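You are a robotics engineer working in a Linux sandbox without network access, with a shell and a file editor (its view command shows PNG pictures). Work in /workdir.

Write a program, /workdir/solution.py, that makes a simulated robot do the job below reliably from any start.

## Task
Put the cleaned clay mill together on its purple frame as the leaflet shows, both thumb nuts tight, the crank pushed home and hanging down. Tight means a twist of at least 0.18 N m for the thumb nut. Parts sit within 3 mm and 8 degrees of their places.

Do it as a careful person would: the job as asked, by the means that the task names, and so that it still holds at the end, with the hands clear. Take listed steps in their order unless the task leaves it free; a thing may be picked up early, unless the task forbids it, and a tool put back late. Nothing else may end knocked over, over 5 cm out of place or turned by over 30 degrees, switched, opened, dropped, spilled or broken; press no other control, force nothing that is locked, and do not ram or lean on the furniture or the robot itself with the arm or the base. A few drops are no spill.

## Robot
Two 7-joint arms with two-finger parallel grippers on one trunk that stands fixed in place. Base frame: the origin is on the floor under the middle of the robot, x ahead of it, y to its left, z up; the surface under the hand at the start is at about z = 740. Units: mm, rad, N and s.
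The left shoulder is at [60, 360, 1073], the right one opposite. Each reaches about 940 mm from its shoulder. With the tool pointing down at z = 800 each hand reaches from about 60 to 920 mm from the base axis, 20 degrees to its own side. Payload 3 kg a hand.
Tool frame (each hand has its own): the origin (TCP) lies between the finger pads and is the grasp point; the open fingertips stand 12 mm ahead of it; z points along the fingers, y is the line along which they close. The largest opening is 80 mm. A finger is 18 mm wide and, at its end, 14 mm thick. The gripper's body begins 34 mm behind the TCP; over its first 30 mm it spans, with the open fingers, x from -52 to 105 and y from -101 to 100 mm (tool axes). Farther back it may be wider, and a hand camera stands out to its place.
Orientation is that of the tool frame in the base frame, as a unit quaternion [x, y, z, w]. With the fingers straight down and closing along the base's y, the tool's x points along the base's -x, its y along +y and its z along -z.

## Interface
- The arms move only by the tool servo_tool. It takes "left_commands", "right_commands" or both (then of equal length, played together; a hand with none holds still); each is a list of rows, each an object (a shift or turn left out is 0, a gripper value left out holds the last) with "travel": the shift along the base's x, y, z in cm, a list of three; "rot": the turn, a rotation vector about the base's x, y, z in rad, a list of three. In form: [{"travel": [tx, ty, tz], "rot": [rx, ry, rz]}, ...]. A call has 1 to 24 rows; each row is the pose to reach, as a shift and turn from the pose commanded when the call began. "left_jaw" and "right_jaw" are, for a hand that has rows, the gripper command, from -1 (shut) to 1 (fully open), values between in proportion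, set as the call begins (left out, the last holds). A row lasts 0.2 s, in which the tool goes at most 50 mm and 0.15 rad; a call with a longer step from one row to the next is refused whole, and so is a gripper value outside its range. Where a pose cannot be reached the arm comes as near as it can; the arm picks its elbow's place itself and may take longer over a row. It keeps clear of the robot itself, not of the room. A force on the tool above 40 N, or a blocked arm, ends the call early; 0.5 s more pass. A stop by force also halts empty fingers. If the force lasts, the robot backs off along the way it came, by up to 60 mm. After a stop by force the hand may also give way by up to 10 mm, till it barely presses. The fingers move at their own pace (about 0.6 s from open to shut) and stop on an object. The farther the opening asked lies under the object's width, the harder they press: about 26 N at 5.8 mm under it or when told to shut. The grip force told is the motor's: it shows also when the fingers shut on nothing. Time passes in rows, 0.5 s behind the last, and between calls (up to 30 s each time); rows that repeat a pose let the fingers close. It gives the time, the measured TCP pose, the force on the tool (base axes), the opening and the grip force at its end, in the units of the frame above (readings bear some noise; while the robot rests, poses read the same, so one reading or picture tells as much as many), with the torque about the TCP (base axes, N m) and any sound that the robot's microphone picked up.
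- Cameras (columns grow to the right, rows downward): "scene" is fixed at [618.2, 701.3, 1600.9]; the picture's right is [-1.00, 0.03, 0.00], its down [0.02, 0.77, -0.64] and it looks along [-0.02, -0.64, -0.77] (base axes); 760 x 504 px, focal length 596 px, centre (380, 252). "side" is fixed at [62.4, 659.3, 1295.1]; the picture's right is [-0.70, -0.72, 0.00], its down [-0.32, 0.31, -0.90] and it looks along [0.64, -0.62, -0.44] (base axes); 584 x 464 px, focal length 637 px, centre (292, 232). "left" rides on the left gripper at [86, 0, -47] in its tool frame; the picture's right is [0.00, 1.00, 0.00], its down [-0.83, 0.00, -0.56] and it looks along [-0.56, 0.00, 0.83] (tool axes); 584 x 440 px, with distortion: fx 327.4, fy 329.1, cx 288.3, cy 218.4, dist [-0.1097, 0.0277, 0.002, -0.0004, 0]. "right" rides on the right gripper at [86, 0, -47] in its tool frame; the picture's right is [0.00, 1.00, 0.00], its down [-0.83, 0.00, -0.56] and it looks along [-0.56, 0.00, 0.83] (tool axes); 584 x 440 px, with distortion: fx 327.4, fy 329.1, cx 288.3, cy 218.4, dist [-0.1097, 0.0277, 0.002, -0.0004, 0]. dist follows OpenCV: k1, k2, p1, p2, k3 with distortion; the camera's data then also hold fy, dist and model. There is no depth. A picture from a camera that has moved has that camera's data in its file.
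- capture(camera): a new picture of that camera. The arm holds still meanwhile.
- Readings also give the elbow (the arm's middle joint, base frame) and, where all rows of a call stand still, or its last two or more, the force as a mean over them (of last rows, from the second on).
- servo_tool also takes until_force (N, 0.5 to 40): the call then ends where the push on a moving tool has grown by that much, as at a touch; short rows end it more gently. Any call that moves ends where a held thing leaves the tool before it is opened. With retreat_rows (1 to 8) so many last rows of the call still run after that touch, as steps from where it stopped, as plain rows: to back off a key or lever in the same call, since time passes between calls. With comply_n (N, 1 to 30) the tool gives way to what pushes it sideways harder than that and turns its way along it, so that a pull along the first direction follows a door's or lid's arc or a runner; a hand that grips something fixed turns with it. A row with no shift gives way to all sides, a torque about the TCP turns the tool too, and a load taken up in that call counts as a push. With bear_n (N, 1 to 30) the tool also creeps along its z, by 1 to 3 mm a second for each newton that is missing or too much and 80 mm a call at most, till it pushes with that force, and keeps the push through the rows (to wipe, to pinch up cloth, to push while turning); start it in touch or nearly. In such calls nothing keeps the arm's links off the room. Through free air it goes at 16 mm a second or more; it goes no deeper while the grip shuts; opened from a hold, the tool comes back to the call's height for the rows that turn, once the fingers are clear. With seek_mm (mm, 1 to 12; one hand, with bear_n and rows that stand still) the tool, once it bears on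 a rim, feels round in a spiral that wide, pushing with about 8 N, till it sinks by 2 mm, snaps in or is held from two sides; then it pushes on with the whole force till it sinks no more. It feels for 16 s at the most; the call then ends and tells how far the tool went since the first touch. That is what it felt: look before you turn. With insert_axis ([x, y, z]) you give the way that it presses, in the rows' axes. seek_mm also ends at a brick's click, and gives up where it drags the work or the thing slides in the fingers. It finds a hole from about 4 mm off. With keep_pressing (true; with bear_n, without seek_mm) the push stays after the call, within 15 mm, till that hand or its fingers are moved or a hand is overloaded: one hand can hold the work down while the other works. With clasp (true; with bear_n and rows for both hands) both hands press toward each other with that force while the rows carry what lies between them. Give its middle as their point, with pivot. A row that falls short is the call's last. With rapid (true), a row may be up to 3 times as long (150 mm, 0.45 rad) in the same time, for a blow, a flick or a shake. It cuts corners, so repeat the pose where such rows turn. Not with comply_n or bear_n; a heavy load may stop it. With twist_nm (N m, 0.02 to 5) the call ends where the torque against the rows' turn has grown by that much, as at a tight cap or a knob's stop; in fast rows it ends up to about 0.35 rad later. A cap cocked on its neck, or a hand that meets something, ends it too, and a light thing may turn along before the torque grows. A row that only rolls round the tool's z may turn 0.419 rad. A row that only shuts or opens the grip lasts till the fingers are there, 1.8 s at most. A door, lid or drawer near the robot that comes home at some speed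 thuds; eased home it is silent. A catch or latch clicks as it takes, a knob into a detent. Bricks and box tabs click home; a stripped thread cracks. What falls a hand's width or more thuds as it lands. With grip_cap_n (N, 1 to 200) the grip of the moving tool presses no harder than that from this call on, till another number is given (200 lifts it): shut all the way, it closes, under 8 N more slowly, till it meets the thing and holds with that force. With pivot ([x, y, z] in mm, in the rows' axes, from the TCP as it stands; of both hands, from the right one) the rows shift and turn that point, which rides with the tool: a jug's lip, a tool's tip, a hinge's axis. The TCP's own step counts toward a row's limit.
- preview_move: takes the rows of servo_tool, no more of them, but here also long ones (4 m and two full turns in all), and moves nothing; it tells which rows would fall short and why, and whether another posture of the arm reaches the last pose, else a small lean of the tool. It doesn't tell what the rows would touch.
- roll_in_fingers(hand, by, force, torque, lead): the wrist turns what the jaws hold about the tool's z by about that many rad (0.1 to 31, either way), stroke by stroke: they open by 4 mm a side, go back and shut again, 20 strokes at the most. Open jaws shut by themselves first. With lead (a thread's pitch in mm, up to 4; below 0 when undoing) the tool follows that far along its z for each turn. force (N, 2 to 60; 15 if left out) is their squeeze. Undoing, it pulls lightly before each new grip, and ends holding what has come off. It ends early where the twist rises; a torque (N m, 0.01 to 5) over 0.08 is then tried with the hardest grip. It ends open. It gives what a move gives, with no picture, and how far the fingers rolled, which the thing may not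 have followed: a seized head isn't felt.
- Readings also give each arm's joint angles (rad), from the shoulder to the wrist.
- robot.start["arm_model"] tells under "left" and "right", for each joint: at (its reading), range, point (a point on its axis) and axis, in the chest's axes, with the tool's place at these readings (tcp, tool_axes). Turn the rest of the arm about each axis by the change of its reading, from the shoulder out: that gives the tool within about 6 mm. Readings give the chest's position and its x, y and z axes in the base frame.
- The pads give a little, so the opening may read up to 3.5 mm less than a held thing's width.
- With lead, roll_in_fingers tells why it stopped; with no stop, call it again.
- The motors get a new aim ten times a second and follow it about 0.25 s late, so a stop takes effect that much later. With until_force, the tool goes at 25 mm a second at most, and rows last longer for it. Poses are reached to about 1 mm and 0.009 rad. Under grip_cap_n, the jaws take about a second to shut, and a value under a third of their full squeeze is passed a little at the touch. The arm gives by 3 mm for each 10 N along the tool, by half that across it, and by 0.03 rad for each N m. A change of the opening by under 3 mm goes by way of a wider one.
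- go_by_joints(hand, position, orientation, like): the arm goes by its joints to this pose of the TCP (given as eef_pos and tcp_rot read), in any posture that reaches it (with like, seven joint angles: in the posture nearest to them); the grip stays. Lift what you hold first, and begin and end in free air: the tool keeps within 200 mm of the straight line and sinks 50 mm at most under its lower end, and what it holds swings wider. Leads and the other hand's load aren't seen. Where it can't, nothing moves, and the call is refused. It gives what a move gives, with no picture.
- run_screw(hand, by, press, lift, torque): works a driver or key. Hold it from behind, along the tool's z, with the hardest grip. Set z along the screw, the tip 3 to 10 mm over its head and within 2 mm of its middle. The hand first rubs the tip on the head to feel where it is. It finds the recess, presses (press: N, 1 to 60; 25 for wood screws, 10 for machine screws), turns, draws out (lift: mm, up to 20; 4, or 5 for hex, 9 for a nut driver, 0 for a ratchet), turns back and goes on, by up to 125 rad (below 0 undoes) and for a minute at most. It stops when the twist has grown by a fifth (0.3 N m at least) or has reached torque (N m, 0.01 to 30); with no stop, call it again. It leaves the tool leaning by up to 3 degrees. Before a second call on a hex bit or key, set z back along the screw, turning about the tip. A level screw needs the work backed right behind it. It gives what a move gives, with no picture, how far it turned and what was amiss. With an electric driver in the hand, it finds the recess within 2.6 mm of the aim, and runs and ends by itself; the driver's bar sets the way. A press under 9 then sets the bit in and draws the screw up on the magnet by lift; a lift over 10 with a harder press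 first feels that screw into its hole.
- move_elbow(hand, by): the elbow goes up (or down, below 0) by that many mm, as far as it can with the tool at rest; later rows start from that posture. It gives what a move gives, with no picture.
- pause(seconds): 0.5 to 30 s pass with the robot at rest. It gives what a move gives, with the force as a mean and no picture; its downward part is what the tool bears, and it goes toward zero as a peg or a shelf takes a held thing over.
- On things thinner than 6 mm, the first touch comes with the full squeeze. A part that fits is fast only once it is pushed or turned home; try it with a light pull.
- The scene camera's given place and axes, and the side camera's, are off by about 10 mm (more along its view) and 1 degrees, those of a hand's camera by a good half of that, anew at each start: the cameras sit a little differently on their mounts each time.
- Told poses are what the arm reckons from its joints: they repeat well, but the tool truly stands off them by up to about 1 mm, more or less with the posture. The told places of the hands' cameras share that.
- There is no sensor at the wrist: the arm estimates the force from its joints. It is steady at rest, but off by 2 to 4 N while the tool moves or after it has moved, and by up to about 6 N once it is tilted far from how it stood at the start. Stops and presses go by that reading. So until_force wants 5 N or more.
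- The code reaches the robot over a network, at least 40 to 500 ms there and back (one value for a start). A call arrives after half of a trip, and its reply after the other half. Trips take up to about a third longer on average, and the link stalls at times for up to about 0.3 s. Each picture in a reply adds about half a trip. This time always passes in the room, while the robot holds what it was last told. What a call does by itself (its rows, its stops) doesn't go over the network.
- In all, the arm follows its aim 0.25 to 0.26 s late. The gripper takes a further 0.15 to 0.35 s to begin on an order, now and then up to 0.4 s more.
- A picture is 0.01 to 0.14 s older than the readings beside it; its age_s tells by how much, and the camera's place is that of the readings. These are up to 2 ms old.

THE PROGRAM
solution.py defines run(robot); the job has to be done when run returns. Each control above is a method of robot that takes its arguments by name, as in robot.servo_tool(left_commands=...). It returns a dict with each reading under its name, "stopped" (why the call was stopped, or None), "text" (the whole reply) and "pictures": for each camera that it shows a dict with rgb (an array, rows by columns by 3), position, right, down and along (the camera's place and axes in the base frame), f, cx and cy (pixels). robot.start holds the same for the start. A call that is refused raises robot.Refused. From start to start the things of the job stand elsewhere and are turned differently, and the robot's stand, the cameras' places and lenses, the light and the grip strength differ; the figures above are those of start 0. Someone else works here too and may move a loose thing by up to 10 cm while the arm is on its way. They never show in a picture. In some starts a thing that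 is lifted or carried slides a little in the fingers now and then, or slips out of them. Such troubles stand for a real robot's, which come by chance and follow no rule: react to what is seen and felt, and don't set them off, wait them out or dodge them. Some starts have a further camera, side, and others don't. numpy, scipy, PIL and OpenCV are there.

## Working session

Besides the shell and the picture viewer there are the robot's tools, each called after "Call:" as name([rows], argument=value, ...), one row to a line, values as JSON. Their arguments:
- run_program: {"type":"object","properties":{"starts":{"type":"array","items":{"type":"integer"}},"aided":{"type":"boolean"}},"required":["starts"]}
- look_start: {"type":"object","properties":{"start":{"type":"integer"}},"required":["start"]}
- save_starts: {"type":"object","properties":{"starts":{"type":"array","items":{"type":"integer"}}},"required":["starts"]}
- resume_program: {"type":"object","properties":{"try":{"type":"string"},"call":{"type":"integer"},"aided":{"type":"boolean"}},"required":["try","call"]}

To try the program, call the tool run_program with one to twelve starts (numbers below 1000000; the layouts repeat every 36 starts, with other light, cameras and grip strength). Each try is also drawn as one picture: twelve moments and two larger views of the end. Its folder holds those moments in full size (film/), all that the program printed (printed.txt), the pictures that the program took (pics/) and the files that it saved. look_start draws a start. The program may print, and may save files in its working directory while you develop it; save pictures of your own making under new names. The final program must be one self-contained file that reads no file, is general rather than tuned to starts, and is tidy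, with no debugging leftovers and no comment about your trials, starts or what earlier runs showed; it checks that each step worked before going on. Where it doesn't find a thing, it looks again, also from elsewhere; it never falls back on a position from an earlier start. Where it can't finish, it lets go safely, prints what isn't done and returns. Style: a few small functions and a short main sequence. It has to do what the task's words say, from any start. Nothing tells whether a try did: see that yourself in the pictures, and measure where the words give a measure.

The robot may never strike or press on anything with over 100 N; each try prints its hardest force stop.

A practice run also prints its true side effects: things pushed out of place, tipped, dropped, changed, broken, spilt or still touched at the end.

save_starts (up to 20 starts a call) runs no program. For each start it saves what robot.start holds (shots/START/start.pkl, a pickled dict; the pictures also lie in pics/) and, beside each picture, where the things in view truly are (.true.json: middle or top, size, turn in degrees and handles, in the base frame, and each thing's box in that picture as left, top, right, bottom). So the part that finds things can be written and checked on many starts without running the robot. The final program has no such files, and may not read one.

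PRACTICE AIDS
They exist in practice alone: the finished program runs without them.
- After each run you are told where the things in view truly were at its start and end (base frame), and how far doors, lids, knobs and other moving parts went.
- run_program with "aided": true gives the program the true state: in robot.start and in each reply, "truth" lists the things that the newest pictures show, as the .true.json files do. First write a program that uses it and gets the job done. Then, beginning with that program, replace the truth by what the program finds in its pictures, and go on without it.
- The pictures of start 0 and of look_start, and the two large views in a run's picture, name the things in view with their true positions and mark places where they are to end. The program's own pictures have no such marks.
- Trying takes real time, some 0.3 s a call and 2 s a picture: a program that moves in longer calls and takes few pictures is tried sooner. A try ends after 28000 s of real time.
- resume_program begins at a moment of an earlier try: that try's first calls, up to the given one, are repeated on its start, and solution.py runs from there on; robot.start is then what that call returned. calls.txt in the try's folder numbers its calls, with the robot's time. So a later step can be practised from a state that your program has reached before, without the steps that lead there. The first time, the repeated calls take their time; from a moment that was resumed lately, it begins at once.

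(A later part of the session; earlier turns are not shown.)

View /workdir/tmp/a.png

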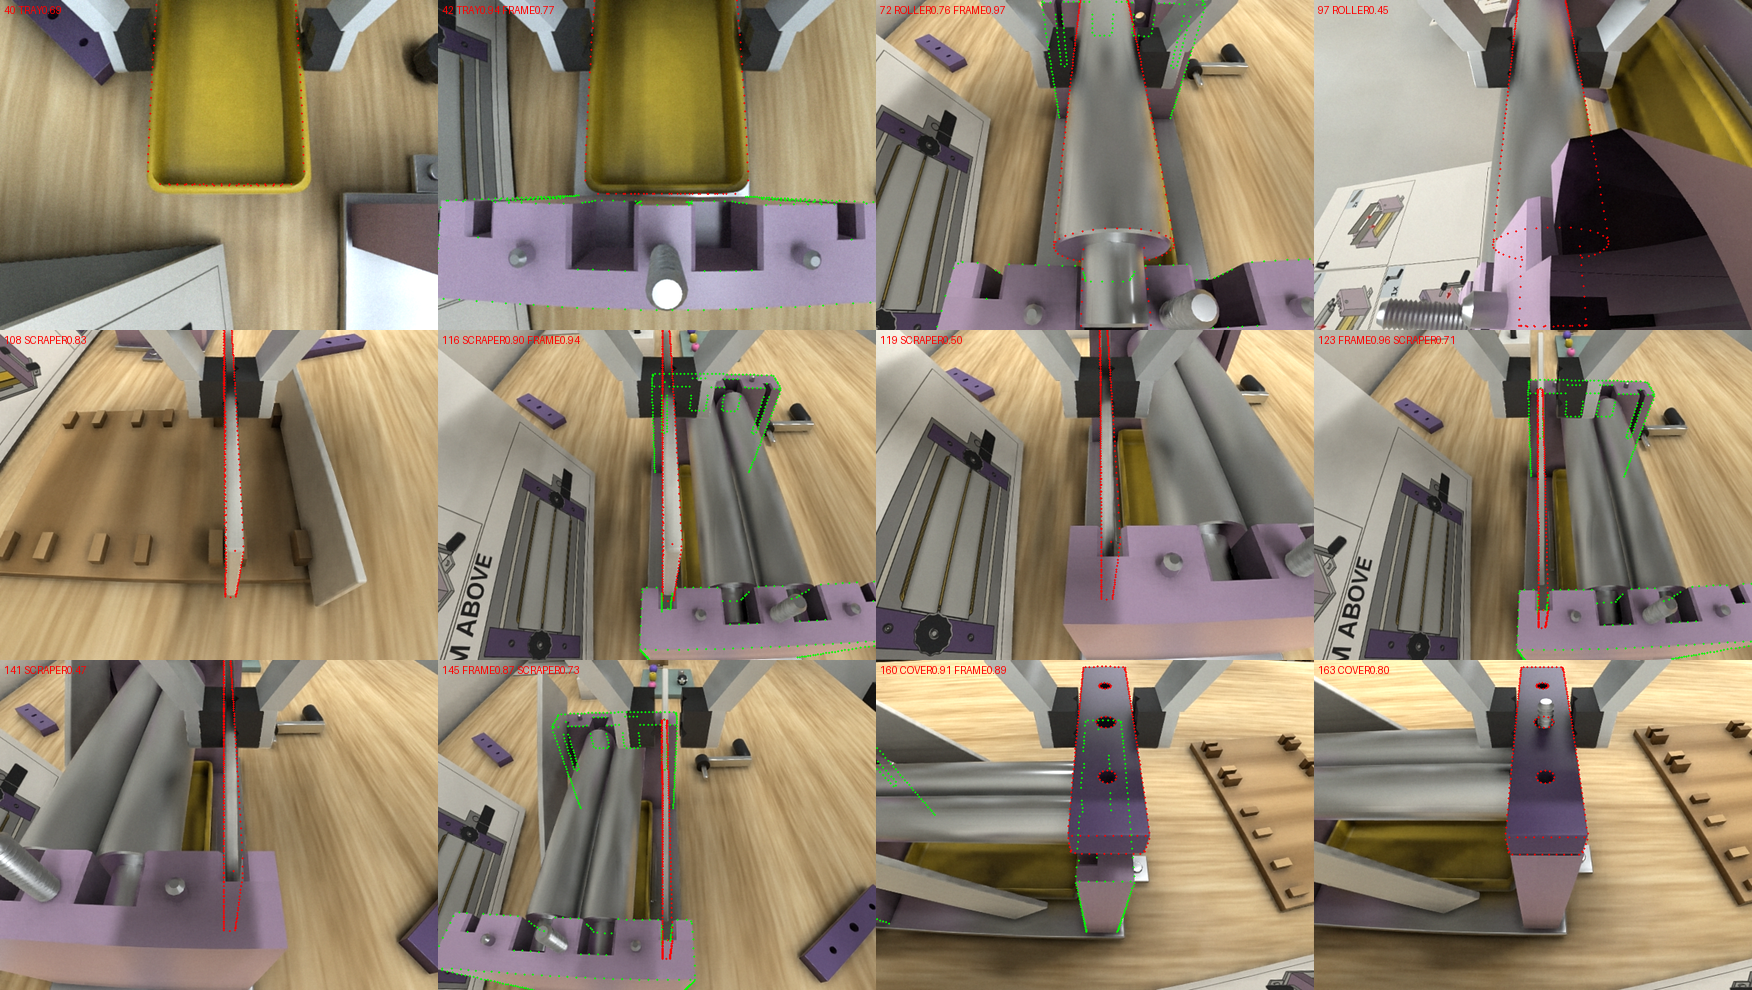

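```bash
cd /workdir && ls && cat build.sh && wc -l src/* && cat src/a_geometry.py src/b_things.py
```

```text
build.sh
lg.sh
lib0.py
log.txt
pics
runs
shots
show.py
solution.py
src
start0
t1.py
t10.py
t2.py
t3.py
t4.py
t5.py
t6.py
t7.py
t8.py
t9.py
tmp
tools_montage.py
truth.py
v0.py
#!/bin/bash
cd /workdir; cat src/[a-h]_*.py "$@" > solution.py; python -m pyflakes solution.py 2>/dev/null | grep -v "unused\|redefinition" ; python -c "import solution"
  177 src/a_geometry.py
   49 src/b_things.py
  244 src/c_vision.py
  173 src/d_arm.py
  139 src/e_workplace.py
   88 src/f_grips.py
  112 src/g_handling.py
   61 src/y_debug.py
   21 src/z_survey_test.py
   22 src/z_try.py
 1086 total
import itertools
from collections import namedtuple
from functools import cached_property

import cv2
import numpy as np
from scipy.ndimage import binary_erosion
from scipy.spatial.transform import Rotation

X, Y, Z = np.eye(3)


# ---------------------------------------------------------------- poses (4 x 4, mm)

def shift(x=0.0, y=0.0, z=0.0):
    pose = np.eye(4)
    pose[:3, 3] = x, y, z
    return pose


def turn(axis, degrees):
    return twist([0, 0, 0, *(np.radians(degrees) * np.asarray(axis))])


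def twist(six):
    """The pose given by a shift and a rotation vector."""
    pose = shift(*six[:3])
    pose[:3, :3] = cv2.Rodrigues(np.array(six[3:], float))[0]
    return pose


def inverse(pose):
    back = np.eye(4)
    back[:3, :3] = pose[:3, :3].T
    back[:3, 3] = -pose[:3, 3] @ pose[:3, :3]
    return back


def apply(pose, points):
    return np.asarray(points, float) @ pose[:3, :3].T + pose[:3, 3]


def unit(vector):
    return vector / (np.linalg.norm(vector, axis=-1, keepdims=True) + 1e-12)


def ramp(value, low, high):
    return np.clip((value - low) / (high - low), 0, 1)


def gap(start, end):
    """The shift and the rotation vector, in base axes, that lead from one pose to another."""
    return end[:3, 3] - start[:3, 3], Rotation.from_matrix(end[:3, :3] @ start[:3, :3].T).as_rotvec()


# ---------------------------------------------------------------- shapes

def box(x, y, z):
    """A box from three ranges; a single number stands for plus and minus that much."""
    return np.array([sorted(r) if np.ndim(r) else (-r, r) for r in (x, y, z)], float).T


def circle(centre, axis, radius, count):
    """Points on a circle, and their tangents."""
    u = unit(np.cross(axis, X if abs(axis[0]) < 0.9 else Y))
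    angles = np.linspace(0, 2 * np.pi, count, endpoint=False)[:, None]
    spokes = np.cos(angles) * u + np.sin(angles) * np.cross(axis, u)
    return centre + radius * spokes, np.cross(axis, spokes)


def along(start, end, pitch):
    count = max(1, int(np.linalg.norm(np.subtract(end, start)) / pitch))
    return start + np.subtract(end, start) * (np.arange(count)[:, None] + 0.5) / count


def distance_to_boxes(points, boxes):
    """Signed distance from points to the nearest of some boxes."""
    points, nearest = np.moveaxis(points, -1, 0).copy(), np.inf
    for low, high in boxes:
        x, y, z = (np.maximum(a - p, p - b) for p, a, b in zip(points, low, high))
        outside = np.sqrt(sum(np.maximum(beyond, 0) ** 2 for beyond in (x, y, z)))
        nearest = np.minimum(nearest, outside + np.minimum(np.maximum(np.maximum(x, y), z), 0))
    return nearest


def lowest(boxes, pose):
    return (np.asarray(boxes) * pose[2, :3]).min(1).sum(1).min() + pose[2, 3]


def distance_to_line(points, start, end):
    way = end - start
    return np.linalg.norm(points - start - np.outer(np.clip((points - start) @ way / (way @ way), 0, 1), way), axis=1)


class Shape:
    """A rigid thing made of boxes and rods (start, end, radius), with rings (centre, normal, radius) on its faces."""

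    def __init__(self, boxes=(), rods=(), rings=(), pitch=3.0, sharp=None):
        self.boxes = np.reshape(boxes, (-1, 2, 3))
        self.rods = [(np.array(a, float), np.array(b, float), r) for a, b, r in rods]
        self.rings = [(np.array(c, float), np.array(n, float), r) for c, n, r in rings]
        self.pitch = pitch
        points, tangents = self._box_edges()
        keep = sharp(points, tangents) if sharp else slice(None)
        self.edges = points[keep], tangents[keep]
        self.solids = [np.array(list(itertools.product(*b.T))) for b in self.boxes]
        self.solids += [np.vstack([circle(c, unit(b - a), r, 16)[0] for c in (a, b)]) for a, b, r in self.rods]
        self.bounds = np.array([(solid.min(0), solid.max(0)) for solid in self.solids])
        self.hulls = [np.vstack([solid] + [along(p, q, 12) for p, q in self._struts(solid)]) for solid in self.solids]

    @staticmethod
    def _struts(solid):
        if len(solid) > 8:
            return zip(*np.split(solid, 2))
        return [(p, q) for p, q in itertools.combinations(solid, 2) if (p != q).sum() == 1]

    def _box_edges(self):
        points, tangents = [np.zeros((0, 3))], [np.zeros((0, 3))]
        for corners, axis, i, j in itertools.product(self.boxes, range(3), (0, 1), (0, 1)):
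            t, u, v = np.roll(np.eye(3), -axis, axis=0)
            foot = corners[i] * u + corners[j] * v
            line = along(foot + corners[0] * t, foot + corners[1] * t, self.pitch)
            around = line[:, None, None] + 0.1 * np.array([u + v, u - v, v - u, -u - v])[:, None]
            filled = ((around > self.boxes[:, 0]) & (around < self.boxes[:, 1])).all(3).any(2).sum(1)
            points.append(line[filled == 1])
            tangents.append(np.tile(t, (len(points[-1]), 1)))
        return np.vstack(points), np.vstack(tangents)

    @cached_property
    def skin(self):
        """Points all over the surface."""
        points = []
        for low, high in self.boxes:
            pitch = max(6, (high - low).max() / 25)
            grid = np.array(list(itertools.product(*(np.linspace(a, b, int((b - a) / pitch) + 2)
                                                     for a, b in zip(low, high)))))
            points.append(grid[((grid == low) | (grid == high)).any(1)])
        for start, end, radius in self.rods:
            points += [circle(centre, unit(end - start), radius, int(4 + 2 * radius))[0]
                       for centre in (start, *along(start, end, 8), end)]
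        return np.vstack(points)

    def hides(self, points, eye, grow=-0.3):
        """Which of the points this shape, grown by so much, covers from the eye."""
        rays = eye - points + 1e-9
        low = (self.boxes[:, 0] - grow - points[:, None]) / rays[:, None]
        high = (self.boxes[:, 1] + grow - points[:, None]) / rays[:, None]
        enter, leave = np.minimum(low, high).max(2), np.maximum(low, high).min(2)
        hidden = (np.maximum(enter, 0) < np.minimum(leave, 1)).any(1)
        for start, end, radius in self.rods:
            axis, length = unit(end - start), np.linalg.norm(end - start)
            height, climb = (points - start) @ axis, rays @ axis
            off, drift = points - start - np.outer(height, axis), rays - np.outer(climb, axis)
            a, b = (drift ** 2).sum(1), (off * drift).sum(1)
            root = np.sqrt(np.maximum(b * b - a * ((off ** 2).sum(1) - (radius + grow) ** 2), 0))
            caps = np.array([-grow - height, length + grow - height]) / climb
            enter = np.maximum((-b - root) / a, caps.min(0))
            leave = np.minimum((-b + root) / a, caps.max(0))
            hidden |= np.maximum(enter, 0) < np.minimum(leave, 1)
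        return hidden

    def outline(self, eye):
        """Points and tangents of the edges that show from the eye."""
        pieces = [self.edges]
        for start, end, radius in self.rods:
            axis = unit(end - start)
            pieces += [circle(cap, axis, radius, max(12, int(6.3 * radius / self.pitch))) for cap in (start, end)]
            out = eye - start - axis * ((eye - start) @ axis)
            near = radius / np.linalg.norm(out)
            for side in (-1, 1) if near < 1 else ():
                rim = radius * (near * unit(out) + side * np.sqrt(1 - near ** 2) * np.cross(axis, unit(out)))
                line = along(start + rim, end + rim, self.pitch)
                pieces.append((line, np.tile(axis, (len(line), 1))))
        pieces += [circle(c, n, r, 12) for c, n, r in self.rings if unit(eye - c) @ n > 0.3]
        points, tangents = (np.vstack(p) for p in zip(*pieces))
        seen = ~self.hides(points, eye)
        return points[seen], tangents[seen]


# ---------------------------------------------------------------- the mill
# Its axes: x across the rollers, y along them and away from the crank, z up from the table.

TABLE = 740.0
CHEEK_TOP = 105.6
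AXLE = 90.4
STUD_Y, STUD_TOP = 87.7, 124.5


def cheek_boxes(side):
    """One cheek with its two roller pockets and two scraper slots."""
    inner, outer = 76.75 * side, 98.8 * side
    boxes = [box(6.7, (inner, outer), (6, CHEEK_TOP))]
    for s in (-1, 1):
        boxes += [box((a * s, b * s), (inner, outer), (6, CHEEK_TOP)) for a, b in ((20.3, 39.6), (44.1, 51.85))]
        for a, b, back, floor in ((6.7, 20.3, 90.6, 84), (39.6, 44.1, 84.65, 60)):
            boxes.append(box((a * s, b * s), (back * side, outer), (6, CHEEK_TOP)))
            boxes.append(box((a * s, b * s), (inner, back * side), (6, floor)))
    return boxes


def unchamfered(points, tangents):
    return (points[:, 2] > 7) & ~((points[:, 2] > CHEEK_TOP - 6) & (abs(points[:, 0]) < 50) & (tangents[:, 0] == 0))


BASE = box(54, 104, (0, 6))
FRAME = Shape(cheek_boxes(-1) + cheek_boxes(1) + [BASE], sharp=unchamfered)
CHEEKS = Shape([box(51.85, (76.75 * s, 98.8 * s), (6, CHEEK_TOP)) for s in (-1, 1)])
FRAME_BULK = Shape([*CHEEKS.boxes, BASE, box(11, 125, (0, 7))],
                   [((0, STUD_Y * s, CHEEK_TOP), (0, STUD_Y * s, STUD_TOP), 3) for s in (-1, 1)])
LEAFLET = Shape([box((0, 300), 210, (-2, 0))], pitch=8)
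LEAFLET_LEAN = shift(z=3.5) @ turn(Y, -60)
LEAFLET_BULK = Shape([box((0, 300), 210, (-40, 0)), box((60, 150), 210, (-160, 0))], pitch=40)

REST = Shape([box(106, 70, (0, 8)), box(106, (45, 66), (0, 20)), box(106, (-66, -45), (0, 20))], pitch=40)

TRAY = Shape([box(28.2, 71.8, (-8.4, -7))] + [box((26.6 * s, 28.2 * s), 71.8, 8.4) for s in (-1, 1)]
             + [box(28.2, (70.2 * s, 71.8 * s), 8.4) for s in (-1, 1)],
             sharp=lambda p, t: ((abs(p[:, 0]) > 28) & (abs(p[:, 1]) < 69)) | ((abs(p[:, 1]) > 71) & (abs(p[:, 0]) < 26)))
ROLLER = Shape(rods=[((0, -75, 0), (0, 75, 0), 12.35), ((0, -90, 0), (0, 90, 0), 6.3)], pitch=2)
SCRAPER = Shape([box(1.95, 83.8, 22.5)], pitch=2)
COVER = Shape([box(51.8, 10.85, 4.85)], pitch=2,
              rings=[((x, 0, 5 * s), s * Z, r) for s in (-1, 1) for x, r in ((-30, 2.8), (0, 3.7), (30, 2.8))])
NUT = Shape(rods=[((0, 0, -3), (0, 0, 7.8), 13.4), ((0, 0, -7.8), (0, 0, -2), 8)],
            rings=[((0, 0, 8 * s), s * Z, 3.2) for s in (-1, 1)], pitch=2)
CRANK = Shape([box(5.8, (-12.8, -6.2), (-64.5, 0))], pitch=2,
              rods=[((0, 0, 0), (0, 23, 0), 2.6), ((0, -15.7, 0), (0, 0, 0), 8.9), ((0, -52, -60), (0, -17, -60), 8.5)])
```

```bash
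cd /workdir && cat src/c_vision.py
```

```text
# ---------------------------------------------------------------- pictures

CAMERA_IN_TOOL = shift(85.8, 0, -47.4) @ turn(Y, -34.19) @ turn(Z, 90)
LUMA_CHROMA = np.float32([[0.299, 0.587, 0.114], [-0.25, -0.5, 0.75], [0.75, -0.63, -0.12]])
CELL = 2.0
TABLE_GRID = np.dstack(np.meshgrid(np.arange(300, 1100, CELL), np.arange(-660, 560, CELL), indexing="ij"))
WITHIN_REACH = (np.linalg.norm(abs(TABLE_GRID) - (60, 360), axis=2) < 930) & (TABLE_GRID[..., 1] < 500)


def fingers(opening):
    spans = ((0, 14.5, (-4.5, 12)), (3, 22, (-14, -4.5)), (8, 27, (-34, -14)))
    return [box(9, (s * (opening / 2 + a), s * (opening / 2 + b)), z) for s in (-1, 1) for a, b, z in spans]


class View:
    """One picture of a hand camera, placed by the arm's calibration as it stands."""

    def __init__(self, arm, picture):
        self.arm, self.rgb, self.fingers = arm, np.asarray(picture["rgb"]), Shape(fingers(arm.opening), pitch=30)
        self.told = shift(*picture["position"])
        axes = np.transpose([picture["right"], picture["down"], picture["along"]])
        self.told[:3, :3] = Rotation.from_matrix(axes).as_matrix()
        self.focal = np.array([picture["f"], picture.get("fy", picture["f"])])
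        self.centre = np.array([picture["cx"], picture["cy"]])
        self.lens = [float(k) for k in picture.get("dist", np.zeros(5))]

    @property
    def pose(self):
        return shift(*self.arm.bias) @ self.told @ self.arm.mount

    @property
    def tool(self):
        return shift(*self.arm.bias) @ self.told @ inverse(CAMERA_IN_TOOL)

    def pixels(self, points):
        """Pixels of points that are given in the camera's axes."""
        x, y, depth = np.moveaxis(points, -1, 0)
        depth = np.maximum(depth, np.hypot(x, y) / 2 + 1e-3)
        x, y = x / depth, y / depth
        k1, k2, p1, p2, k3 = self.lens
        r = x * x + y * y
        gain = 1 + r * (k1 + r * (k2 + r * k3))
        bent = [x * gain + 2 * p1 * x * y + p2 * (r + 2 * x * x), y * gain + 2 * p2 * x * y + p1 * (r + 2 * y * y)]
        return np.stack(bent, -1) * self.focal + self.centre

    def project(self, points):
        return self.pixels(np.float32(apply(inverse(self.pose), points)))

    @cached_property
    def tone(self):
        return cv2.GaussianBlur(self.rgb.astype(np.float32), (0, 0), 0.6) @ LUMA_CHROMA.T

    @cached_property
    def colours(self):
        """How much each pixel looks like each material, with the table's wood as the white balance."""
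        logs = np.log(cv2.GaussianBlur(self.rgb.astype(np.float32), (0, 0), 0.9) + 8)
        tints = np.dstack([logs[..., 0] - logs[..., 1], logs[..., 2] - logs[..., 1], logs.mean(2)])
        some = tints[::4, ::4].reshape(-1, 3)
        wood = self.arm.wood
        for spread in (0.14, 0.08):
            like = some[(abs(some[:, :2] - wood[:2]) < spread).all(1)]
            wood = np.median(like, axis=0) if len(like) > 0.1 * len(some) else wood
        self.wood = wood
        red, blue, light = np.moveaxis(tints - np.float32(wood), 2, 0)
        purple = ramp(blue + 1.7 * red, 0.12, 0.28) * ramp(blue, 0.18, 0.3)
        green = ramp(-red, 0.22, 0.28)
        grey = ramp(blue - red, 0.1, 0.24) * (1 - purple) * (1 - green)
        ridge = ramp(cv2.morphologyEx(light, cv2.MORPH_TOPHAT, np.ones((15, 15))), 0.08, 0.25)
        return {"purple": purple, "yellow": ramp(-blue, 0.2, 0.4), "grey": grey, "bright line": ridge * grey ** 0.5,
                "black": grey * ramp(-light, 0.3, 0.55), "not wood": ramp(abs(blue - red), 0.14, 0.26)}

    def silhouette(self, shape, in_camera, grow=0):
        mask = np.zeros(self.rgb.shape[:2], np.uint8)
        for hull in shape.hulls:
            points = apply(in_camera, hull)
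            pixels = self.pixels(points[points[:, 2] > 5])
            if len(pixels) > 2:
                cv2.fillConvexPoly(mask, cv2.convexHull(np.int32(pixels * 8)), 1, shift=3)
        return cv2.dilate(mask, np.ones((2 * grow + 1,) * 2, np.uint8))

    def open_sight(self, screens=()):
        """1 where neither the fingers nor any of the screens (shape, pose) show."""
        own = self.silhouette(self.fingers, inverse(CAMERA_IN_TOOL @ self.arm.mount),
                              3 if self.arm.frame is not None else 25)
        for shape, pose in screens:
            own |= self.silhouette(shape, inverse(self.pose) @ pose, 2)
        return np.pad(1 - np.float32(own[3:-3, 3:-3]), 3)

    def sees(self, points, screens):
        return (sample(self.open_sight(), self.project(points)) > 0.99) & ~covered(points, self.pose[:3, 3], screens)

    def find_edges(self, pixels, normals, reach, colour=None):
        """Offset along each normal to the likeliest edge (or to where the colour ends), and a trust in it."""
        steps = np.arange(-reach - 1.5, reach + 1.6, 0.5)
        across = pixels[:, None] + steps[:, None] * normals[:, None]
        image = self.colours[colour] if colour else self.tone
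        profile = np.mean([sample(image, across + s * normals[:, None, ::-1] * (1, -1), cv2.INTER_CUBIC,
                                  cv2.BORDER_REPLICATE) for s in (-1.5, 0, 1.5)], axis=0)
        slope = profile[:, :-2] - profile[:, 2:]
        slope = 30 * np.maximum(slope, 0) if colour else np.linalg.norm(slope, axis=2)
        before, here, after, steps = slope[:, :-2], slope[:, 1:-1], slope[:, 2:], steps[2:-2]
        peaks = here * ((here > before) & (here >= after))
        best = np.arange(len(pixels)), (peaks * np.exp(-0.7 * (steps / reach) ** 2)).argmax(1)
        nudge = 0.25 * (after - before)[best] / np.maximum((2 * here - before - after)[best], 1e-3)
        return steps[best[1]] + np.clip(nudge, -0.25, 0.25), ramp(peaks[best], 1.5, 7.5)


def sample(image, pixels, blend=cv2.INTER_LINEAR, border=cv2.BORDER_CONSTANT):
    if pixels.ndim == 2:
        return sample(image, pixels[None], blend, border)[0] if len(pixels) else np.zeros(0)
    return cv2.remap(image, np.float32(pixels), None, blend, borderMode=border)


# ---------------------------------------------------------------- fitting shapes to pictures

def covered(points, eye, screens, grow=-0.3):
    """Which of the points one of the screens (shape, pose) hides from the eye."""
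    hidden = np.zeros(len(points), bool)
    for shape, pose in screens:
        hidden |= shape.hides(apply(inverse(pose), points), apply(inverse(pose), eye), grow)
    return hidden


def match_edges(view, shape, in_camera, reach, colour, screens):
    """Pairs the shape's edge points with lines in the picture: points, normals, their offsets, trust."""
    points, tangents = shape.outline(inverse(in_camera)[:3, 3])
    pixels = view.pixels(apply(in_camera, points))
    normals = unit(view.pixels(apply(in_camera, points + 0.1 * tangents)) - pixels)[:, ::-1] * (1, -1)
    keep = view.sees(apply(view.pose @ in_camera, points), screens)
    if colour:
        body = np.float32(view.silhouette(shape, in_camera))
        outward = np.round(sample(body, pixels - 2.5 * normals) - sample(body, pixels + 2.5 * normals))
        normals, keep = normals * outward[:, None], keep & (outward != 0)
    points, pixels, normals = points[keep], pixels[keep], normals[keep]
    offsets, trust = view.find_edges(pixels, normals, reach, colour) if keep.any() else np.zeros((2, 0))
    return points, normals, (pixels * normals).sum(1) + offsets, trust


def fit(views, in_camera, spread, stages, screens=()):
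    """Finds the numbers x for which in_camera(x, view) lays a shape on the pictures' edges.

    spread is how far from zero each may be expected; a stage is (shape, reach in pixels, colour or None).
    Returns x and the share of the edges that the pictures bear out.
    """
    spread = np.asarray(spread, float)
    x = np.zeros(len(spread))

    def misfit(x):
        return np.concatenate([(view.pixels(apply(in_camera(x * spread, view), points)) * normals).sum(1) - offsets
                               for view, (points, normals, offsets, _) in zip(views, matches)])

    for shape, reach, colour in stages:
        matches = [match_edges(view, shape, in_camera(x * spread, view), reach, colour, screens) for view in views]
        trust = np.concatenate([match[3] for match in matches])
        if len(trust) < 12:
            return x * spread, 0.0
        start, errors = x, misfit(x)
        slopes = np.transpose([(misfit(x + 1e-3 * step) - errors) / 1e-3 for step in np.eye(len(x))])
        for width in np.geomspace(reach / 1.5, reach / 5, 6):
            weighted = slopes.T * trust / (width ** 2 + (errors + slopes @ (x - start)) ** 2) / 4
            x = start - np.linalg.solve(weighted @ slopes + np.eye(len(x)), weighted @ errors + start)
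    return x * spread, np.mean((abs(misfit(x)) < 1) & (trust > 0.2))


def refine(views, shape, pose, spread, stages, screens=(), about=None):
    """Fits a shape's pose. spread is three lengths and three angles in degrees, in the axes of about."""
    about = shift(*pose[:3, 3]) if about is None else about
    eyes, rest = {view: inverse(view.pose) @ about for view in views}, inverse(about) @ pose
    x, support = fit(views, lambda x, view: eyes[view] @ twist(x) @ rest, [*spread[:3], *np.radians(spread[3:])],
                     [(shape, *stage) for stage in stages], screens)
    return about @ twist(x) @ rest, support


def filled(views, shape, pose, colour, screens=()):
    """How much of the shape, as far as the views see it, has the colour."""
    points = apply(pose, shape.skin)
    shown = np.concatenate([sample(cv2.dilate(view.colours[colour], np.ones((5, 5))),
                                   view.project(points[view.sees(points, screens)])) for view in views])
    return shown.sum() / max(len(shown), 20)


def table_layer(height):
    return np.dstack([TABLE_GRID, np.full(TABLE_GRID.shape[:2], TABLE + height)])


def table_maps(view, colour, heights, screens):
    """Seen from above: where the colour shows at all these heights, and how well each place is seen."""
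    layers = [table_layer(height) for height in heights]
    pixels = [view.project(layer) for layer in layers]
    sight = view.open_sight(screens)
    rays = view.pose[:3, 3] - layers[0]
    detail = rays[..., 2] / np.linalg.norm(rays, axis=2) ** 3 * 500 ** 2
    return (np.min([sample(view.colours[colour], p) for p in pixels], axis=0),
            np.min([sample(sight, p) for p in pixels], axis=0) * np.float32(ramp(detail, 0.1, 2)))


def footprint(shape, pose, half):
    """The shape seen from above, on a square of table cells round the origin."""
    mask = np.zeros((2 * half + 1,) * 2, np.uint8)
    for solid in shape.solids:
        corners = apply(pose, solid)[:, 1::-1] / CELL + half
        cv2.fillConvexPoly(mask, cv2.convexHull(np.int32(corners * 8)), 1, shift=3)
    return mask


def search(views, shape, lie, colour, heights, yaws, screens=(), count=1):
    """The likeliest poses, with their scores, of a shape that lies on the table in the given way."""
    maps = [table_maps(view, colour, heights, screens) for view in views]
    shown = sum(m * seen for m, seen in maps) / (sum(seen for _, seen in maps) + 0.02)
    half = int((np.linalg.norm(apply(lie, np.vstack(shape.solids))[:, :2], axis=1).max() + 18) / CELL)
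    scores = []
    for yaw in yaws:
        body = footprint(shape, turn(Z, yaw) @ lie, half)
        ring = abs(cv2.distanceTransform(1 - body, cv2.DIST_L2, 3) * CELL - 12) <= 4
        scores.append(cv2.filter2D(shown, -1, body / body.sum() - ring / ring.sum(), borderType=cv2.BORDER_CONSTANT))
    best, turned = np.max(scores, axis=0) * WITHIN_REACH, np.argmax(scores, axis=0)
    found = []
    for _ in range(count):
        cell = np.unravel_index(best.argmax(), best.shape)
        found.append((shift(*TABLE_GRID[cell], TABLE) @ turn(Z, yaws[turned[cell]]) @ lie, best[cell]))
        near = apply(inverse(found[-1][0]), table_layer(lie[2, 3]))
        best[distance_to_boxes(near, shape.bounds) < 16] = -1
    return found


def clutter(views, screens):
    """Points on whatever else stands on the table: where no view sees through to the wood."""
    sights = [view.open_sight(screens) for view in views]
    wood = [(1 - cv2.dilate(view.colours["not wood"], np.ones((3, 3)))) * sight for view, sight in zip(views, sights)]
    layers = np.array([table_layer(height) for height in range(0, 170, 12)])
    standing = []
    for layer in layers:
        pixels = [view.project(layer) for view in views]
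        solid = np.max([sample(image, p) for image, p in zip(wood, pixels)], axis=0) < 0.5
        if not standing:
            solid &= sum(sample(sight, p) for sight, p in zip(sights, pixels)) > 0.99
            for shape, pose in screens:
                solid &= distance_to_boxes(apply(inverse(pose), layer), shape.bounds) > 12
            solid = cv2.morphologyEx(np.uint8(solid), cv2.MORPH_OPEN, np.ones((7, 7))) > 0
        standing.append(solid[::4, ::4])
    standing = np.logical_and.accumulate(standing)
    return layers[:, ::4, ::4][standing & ~binary_erosion(standing, border_value=1)] + 8 * Z
```

```bash
cd /workdir && cat src/d_arm.py src/e_workplace.py
```

```text
# ---------------------------------------------------------------- the arms

DOWN = turn(Y, 180)
ROW_TIME = 0.2
PAD = 3.6
HAND = [([box(17, 94, (-102, -34)), box(17, 101, (-96, -42)), box(22, 60, (-102, -55)), box(31, 31, (-108, -85)),
          box(5, (-103, -45), (-125, -85)), box((-52, -20), 17, (-81, -44))], np.eye(4)),
        ([box(12, (-5, 18), (-28, -3)), box(6, (18, 75), (-22, -2))], CAMERA_IN_TOOL),
        ([box((0, 90), 29, (-130, -100))], turn(Z, 45)),
        *(([box(41, 17, (-150, -104)), box(17, 41, (-150, -104))], turn(Z, angle)) for angle in (0, 45))]


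class Trouble(Exception):
    """A step did not work."""


def hand_pose(point, yaw=0.0, pitch=0.0, roll=0.0):
    """Fingers down, the camera looking towards yaw; pitch swings the fingers that way, roll to its left."""
    return shift(*point) @ turn(Z, yaw) @ turn(X, roll) @ turn(Y, -pitch) @ DOWN


def looking(point, distance, yaw, dip):
    """The tool pose whose camera looks at the point from that far, dip degrees below level."""
    eye = hand_pose((0, 0, 0), yaw, 55.8 - dip) @ CAMERA_IN_TOOL
    eye[:3, 3] = point - distance * eye[:3, 2]
    return eye @ inverse(CAMERA_IN_TOOL)


class Arm:
    """One arm with its hand and camera. readings is shared by both arms."""

    def __init__(self, robot, name, readings):
        self.robot, self.name, self.readings = robot, name, readings
        self.inward = 1 if name == "right" else -1
        self.model = {key: np.array(value) for key, value in readings["arm_model"][name].items()}
        self.chest = shift(*readings["chest position"])
        self.chest[:3, :3] = np.transpose(readings["chest axes"])
        self.mount, self.bias, self.offsets = np.eye(4), np.zeros(3), []
        self.wood = np.array([0.14, -0.27, 4.8])
        self.frame = None
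        self.part = self.held = self.gripped = None

    @property
    def tool(self):
        pose = shift(*self.readings[self.name + "_eef_pos"])
        pose[:3, :3] = Rotation.from_quat(self.readings[self.name + "_tcp_rot"]).as_matrix()
        return pose

    @property
    def opening(self):
        return self.readings[self.name + "_opening"]

    @property
    def force(self):
        return np.array(self.readings[self.name + "_contact_force"])

    @property
    def loads(self):
        return [(self.part.kind.shape, self.held)] if self.part else []

    def look(self):
        view = View(self, self.robot.capture(camera=self.name)["pictures"][self.name])
        self.offsets.append(self.tool[:3, 3] - view.tool[:3, 3] + self.bias)
        return view

    def servo(self, steps, opening=None, **options):
        """Plays (shift, rotation vector) steps; returns why the call was stopped, or None."""
        options[self.name + "_commands"] = [{"travel": [float(v) / 10 for v in travel], "rot": [float(v) for v in rot]}
                                            for travel, rot in steps]
        if opening is not None:
            options[self.name + "_jaw"] = float(np.clip(opening / 40 - 1, -1, 1))
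        reply = self.robot.servo_tool(**options)
        self.readings.update(reply)
        return reply["stopped"]

    def set_jaws(self, opening, **options):
        self.servo([(np.zeros(3), np.zeros(3))] * 5, opening, **options)

    def heading(self, pose):
        """Splits an orientation into a yaw, within what the wrist can turn, and a lean."""
        sideways = np.cross(-Z, pose[:3, 2])
        lean = unit(sideways) * np.arctan2(np.linalg.norm(sideways), -pose[2, 2])
        ahead = twist([0, 0, 0, *-lean])[:3, :3] @ -pose[:3, 0]
        middle = 70 * self.inward
        return (np.degrees(np.arctan2(ahead[1], ahead[0])) - middle + 180) % 360 - 180 + middle, lean

    def line(self, start, end, speed=200.0):
        """Poses, a row apart, along the straight way between two poses."""
        (yaw0, lean0), (yaw1, lean1) = self.heading(start), self.heading(end)
        travel = end[:3, 3] - start[:3, 3]
        swing = np.radians(abs(yaw1 - yaw0)) + np.linalg.norm(lean1 - lean0)
        count = int(max(np.linalg.norm(travel) / (speed * ROW_TIME), swing / 0.13)) + 1
        return [twist([*(start[:3, 3] + t * travel), *(lean0 + t * (lean1 - lean0))])
                @ turn(Z, yaw0 + t * (yaw1 - yaw0)) @ DOWN for t in np.arange(1, count + 1) / count]

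    def follow(self, path, **options):
        """Moves through the poses; returns why it was stopped, or None."""
        for first in range(0, len(path), 22):
            rows = [gap(self.tool, pose) for pose in path[first:first + 22]]
            stopped = self.servo(rows + rows[-1:], **options)
            if stopped:
                return stopped
            if np.linalg.norm(gap(self.tool, path[first + len(rows) - 1])[0]) > 8:
                return "out of reach"
        return None

    def move(self, goal, speed=200.0, **options):
        return self.follow(self.line(self.tool, goal, speed), **options)

    def feel(self, goal, force=8.0, speed=25.0, **options):
        """Moves gently till the goal or a touch; returns how much of the way is left."""
        self.move(goal, speed, until_force=force, **options)
        return np.linalg.norm(gap(self.tool, goal)[0])

    def joints_at(self, angles):
        """For many postures at once: the tool poses, and a point on and the direction of each joint's axis."""
        chain = np.tile(self.chest, (len(angles), 1, 1))
        points, axes = [], []
        for point, axis, change in zip(self.model["point"], unit(self.model["axis"]), (angles - self.model["at"]).T):
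            points.append(chain[:, :3, :3] @ point + chain[:, :3, 3])
            axes.append(chain[:, :3, :3] @ axis)
            link = np.tile(np.eye(4), (len(angles), 1, 1))
            link[:, :3, :3] = Rotation.from_rotvec(np.outer(change, axis)).as_matrix()
            link[:, :3, 3] = point - link[:, :3, :3] @ point
            chain = chain @ link
        tool = shift(*self.model["tcp"])
        tool[:3, :3] = self.model["tool_axes"].T
        return chain @ tool, np.stack(points, 1), np.stack(axes, 1)

    def postures(self, goals):
        """Joint angles for many tool poses, and how far (rad) each stays from a limit; below zero if out of reach."""
        goals = np.asarray(goals)
        low, high = self.model["range"].T.copy()
        low[3] = 0.55
        home = self.model["at"]
        angles = np.tile(home, (len(goals), 1))
        angles[:, 6] += np.radians([self.heading(goal)[0] for goal in goals]) * np.sign(self.model["axis"][6, 2])
        for _ in range(18):
            tools, points, axes = self.joints_at(angles)
            errors = np.c_[(goals[:, :3, 3] - tools[:, :3, 3]) / 400,
                           Rotation.from_matrix(goals[:, :3, :3] @ tools[:, :3, :3].swapaxes(1, 2)).as_rotvec()]
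            slopes = np.dstack([np.cross(axes, tools[:, None, :3, 3] - points) / 400, axes])
            steps = slopes @ np.linalg.solve(slopes.swapaxes(1, 2) @ slopes + 3e-4 * np.eye(6), errors[..., None])
            steps = steps[..., 0] / np.maximum(abs(steps).max(1) / 0.35, 1)
            angles = np.clip(angles + steps, low, high)
        spare = np.minimum(angles - low, high - angles).min(1)
        return angles, np.where(abs(errors).max(1) < 0.003, spare, -1)

    def room(self, poses, openings, cloud, loads=()):
        """For each tool pose: the arm's distance from a cloud of points, and from its joints' limits.

        Both are below zero where the pose is out of reach, the first also where the hand would be in the table.
        """
        angles, spare = self.postures(poses)
        _, joints, axes = self.joints_at(angles)
        room, openings = np.full(len(poses), -30.0), np.broadcast_to(openings, len(poses))
        for i in np.flatnonzero(spare >= 0):
            pieces = [(fingers(openings[i]), np.eye(4), 0), *((boxes, pose, 1.5) for boxes, pose in HAND),
                      *((shape.bounds, pose, 0) for shape, pose in loads)]
            if min(lowest(boxes, poses[i] @ pose) - 2 * margin for boxes, pose, margin in pieces[:4]) < TABLE:
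                continue
            points = apply(inverse(poses[i]), cloud)
            near = points[(abs(points + 55 * Z) < (140, 130, 110)).all(1)]
            elbow, wrist, across = joints[i, 3], joints[i, 5], axes[i, 5]
            forearm = [wrist + 28 * across, wrist - 75 * across, (wrist + elbow) / 2 - 20 * across, elbow]
            links = [(*apply(poses[i], [-160 * Z, -235 * Z]), 52), *zip(forearm, forearm[1:], (63, 63, 80))]
            tall = cloud[cloud[:, 2] > min(min(a[2], b[2]) - radius for a, b, radius in links) - 25]
            room[i] = min([distance_to_boxes(apply(inverse(pose), near), boxes).min(initial=25) - margin
                           for boxes, pose, margin in pieces]
                          + [distance_to_line(tall, a, b).min(initial=200) - radius for a, b, radius in links])
        return room, spare


# ---------------------------------------------------------------- what is where

Lie = namedtuple("Lie", "pose cue heights yaws least")
Kind = namedtuple("Kind", "name shape colour count lies")
KINDS = (
    Kind("tray", TRAY, "yellow", 1, [Lie(shift(z=9), "yellow", (9,), range(-90, 90, 5), 0.5)]),
    Kind("cover", COVER, "purple", 2, [Lie(shift(z=5), "purple", (6,), range(-90, 90, 5), 0.5)]),
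    Kind("roller", ROLLER, "grey", 2, [Lie(shift(z=22.3), "grey", (26,), range(-90, 90, 3), 0.55)]),
    Kind("crank", CRANK, "grey", 1, [Lie(shift(z=8.8) @ turn(Y, 90), "grey", (10,), range(0, 360, 6), 0.55)]),
    Kind("scraper", SCRAPER, "grey", 2, [Lie(shift(z=30.5), "bright line", (53,), range(-90, 90, 2), 0.45)]),
    Kind("nut", NUT, "black", 2, [Lie(shift(z=8), "black", (10,), [0], 0.5)]))
PARKED = {side: hand_pose((400, -470 * side, 1050), 40 * side) for side in (-1, 1)}
FINE = [(reach, None) for reach in (8, 5, 3, 2)]


class Part:
    def __init__(self, kind):
        self.kind, self.pose = kind, None


class Workplace:
    """The two arms and all that is known of the things round them."""

    def __init__(self, robot):
        readings = dict(robot.start)
        self.arms = [Arm(robot, name, readings) for name in ("left", "right")]
        self.first_views = [View(arm, readings["pictures"][arm.name]) for arm in self.arms]
        self.parts = [Part(kind) for kind in KINDS for _ in range(kind.count)]
        self.frame = None
        self.fixed = []
        self.clutter = np.zeros((0, 3))

    def named(self, name):
        return [part for part in self.parts if part.kind.name == name]

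    def things(self, but=None):
        """(shape, pose) of everything known other than the frame, what is in a hand, and one part."""
        return self.fixed + [(part.kind.shape, part.pose) for part in self.parts
                             if part is not but and part.pose is not None]

    def screens(self, but=None):
        return [(FRAME, self.frame), *self.things(but)]

    def cloud(self, but=None):
        return np.vstack([self.clutter] + [apply(pose, shape.skin)
                                           for shape, pose in [(FRAME_BULK, self.frame), *self.things(but)]])

    def travel(self, arm, goal, opening=None):
        """Takes a hand to a pose by the lowest way that clears everything. The other arm makes way first."""
        other = self.arms[arm is self.arms[0]]
        if goal is not PARKED[arm.inward] and np.linalg.norm(gap(other.tool, PARKED[other.inward])[0]) > 20:
            self.travel(other, PARKED[other.inward])
        ends, cloud, ways = (arm.tool, goal), self.cloud(), []
        for height in [*np.arange(min(end[2, 3] for end in ends), TABLE + 280, 35), TABLE + 300]:
            corners = [ends[0], *(shift(z=max(height - end[2, 3], 0)) @ end for end in ends), goal]
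            path = [pose for a, b in zip(corners, corners[1:]) for pose in arm.line(a, b)]
            room, _ = arm.room([arm.tool, *path], max(arm.opening, opening or 0), cloud, arm.loads)
            ways.append((room.min(), path))
            if room.min() >= min(18, room[0], room[-1]) - 1.5 and np.median(room) >= min(18, max(room[0], room[-1]) - 6):
                ways = ways[-1:]
                break
        stopped = arm.follow(max(ways, key=lambda way: way[0])[1], opening=opening)
        if stopped:
            raise Trouble(f"the {arm.name} arm was stopped on its way ({stopped})")

    def find(self, part, views):
        """Looks for a part in some views, leaving out the parts whose places are known."""
        shape, screens, found = part.kind.shape, self.screens(part), []
        for lie in part.kind.lies:
            for pose, score in search(views, shape, lie.pose, lie.cue, lie.heights, lie.yaws, screens, 3):
                if score > lie.least:
                    pose, support = refine(views, shape, pose, (5, 5, 0.05, 0.01, 0.01, 4), FINE[1:], screens)
                    found += [(score + support, pose)] * int(support > 0.45)
        part.pose = max(found, key=lambda one: one[0])[1] if found else None
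        return bool(found)

    def confirm(self, part, view):
        """Corrects a loose part's pose by a close view; forgets it if the part isn't there any more."""
        shape, colour, screens = part.kind.shape, part.kind.colour, self.screens(part)
        pose, support = refine([view], shape, part.pose, (3, 3, 0.05, 0.01, 0.01, 2), [(14, None), *FINE], screens)
        part.pose = pose if support > 0.35 and filled([view], shape, pose, colour, screens) > 0.6 else None
        return part.pose is not None


def calibrate(arm, views, frame):
    """Finds how the hand camera sits on its mount and where this arm has the frame."""
    arm.bias = np.median(arm.offsets, axis=0)
    told = {view: shift(*arm.bias) @ view.told for view in views}
    stages = [(CHEEKS, reach, "purple") for reach in (30, 15, 6)]
    stages += [(FRAME, reach, None) for reach in (5, 4, 3, 2, 2, 1.5)]
    x, support = fit(views, lambda x, view: inverse(told[view] @ twist(x[:6])) @ frame @ twist(x[6:]),
                     [6, 6, 6, 0.015, 0.015, 0.015, 20, 20, 0.2, 0.0005, 0.0005, 0.1], stages)
    if support < 0.6:
        raise Trouble("the frame does not show clearly")
    arm.mount, arm.frame = twist(x[:6]), frame @ twist(x[6:])
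    return x, support


def look_from(arm, poses):
    views = []
    for pose in poses:
        if arm.move(pose):
            raise Trouble(f"the {arm.name} arm was stopped while looking round")
        views.append(arm.look())
    return views


def overview(arm):
    """Two poses, high above everything, from which an arm sees its half of the table."""
    return [looking((x, -y * arm.inward, TABLE + 350), 0, 0, dip) for x, y, dip in ((400, 220, 80), (560, 240, 68))]


def survey(place):
    """Finds the frame, calibrates the hand cameras on it, and finds the leaflet, the parts and the clutter."""
    views = list(place.first_views)
    for arm in place.arms:
        views += look_from(arm, [*overview(arm), PARKED[arm.inward]])
    (frame, _), = search(views, CHEEKS, np.eye(4), "purple", (15, 55, 95), range(-90, 90, 5))
    wide = list(views)
    for arm in place.arms:
        close = look_from(arm, [looking(apply(frame, 85 * Z), distance, yaw * arm.inward, dip)
                                for yaw, dip, distance in ((10, 55, 225), (90, 50, 245), (160, 80, 230))])
        calibrate(arm, close, frame)
        views += close + look_from(arm, [looking((760, -330 * arm.inward, TABLE + 330), 0, 90 * arm.inward, 88),
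                                         PARKED[arm.inward]])
    place.frame = place.arms[1].frame
    (leaflet, _), = search(wide, LEAFLET, LEAFLET_LEAN, "not wood", (0,), range(-20, 21, 4), place.screens())
    leaflet, _ = refine(wide, LEAFLET, leaflet, (30, 30, 1, 0.01, 0.1, 6), [(20, "not wood"), *FINE], place.screens())
    place.fixed.append((LEAFLET_BULK, leaflet))
    for part in place.parts:
        place.find(part, views)
    drying = [part.pose for part in place.named("roller") + place.named("scraper") if part.pose is not None]
    if drying:
        rest = drying[0].copy()
        rest[:3, 3] = *np.mean(drying, axis=0)[:2, 3], TABLE
        place.fixed.append((REST, rest))
    place.clutter = clutter(views, [(FRAME_BULK, place.frame), *place.things()])
```

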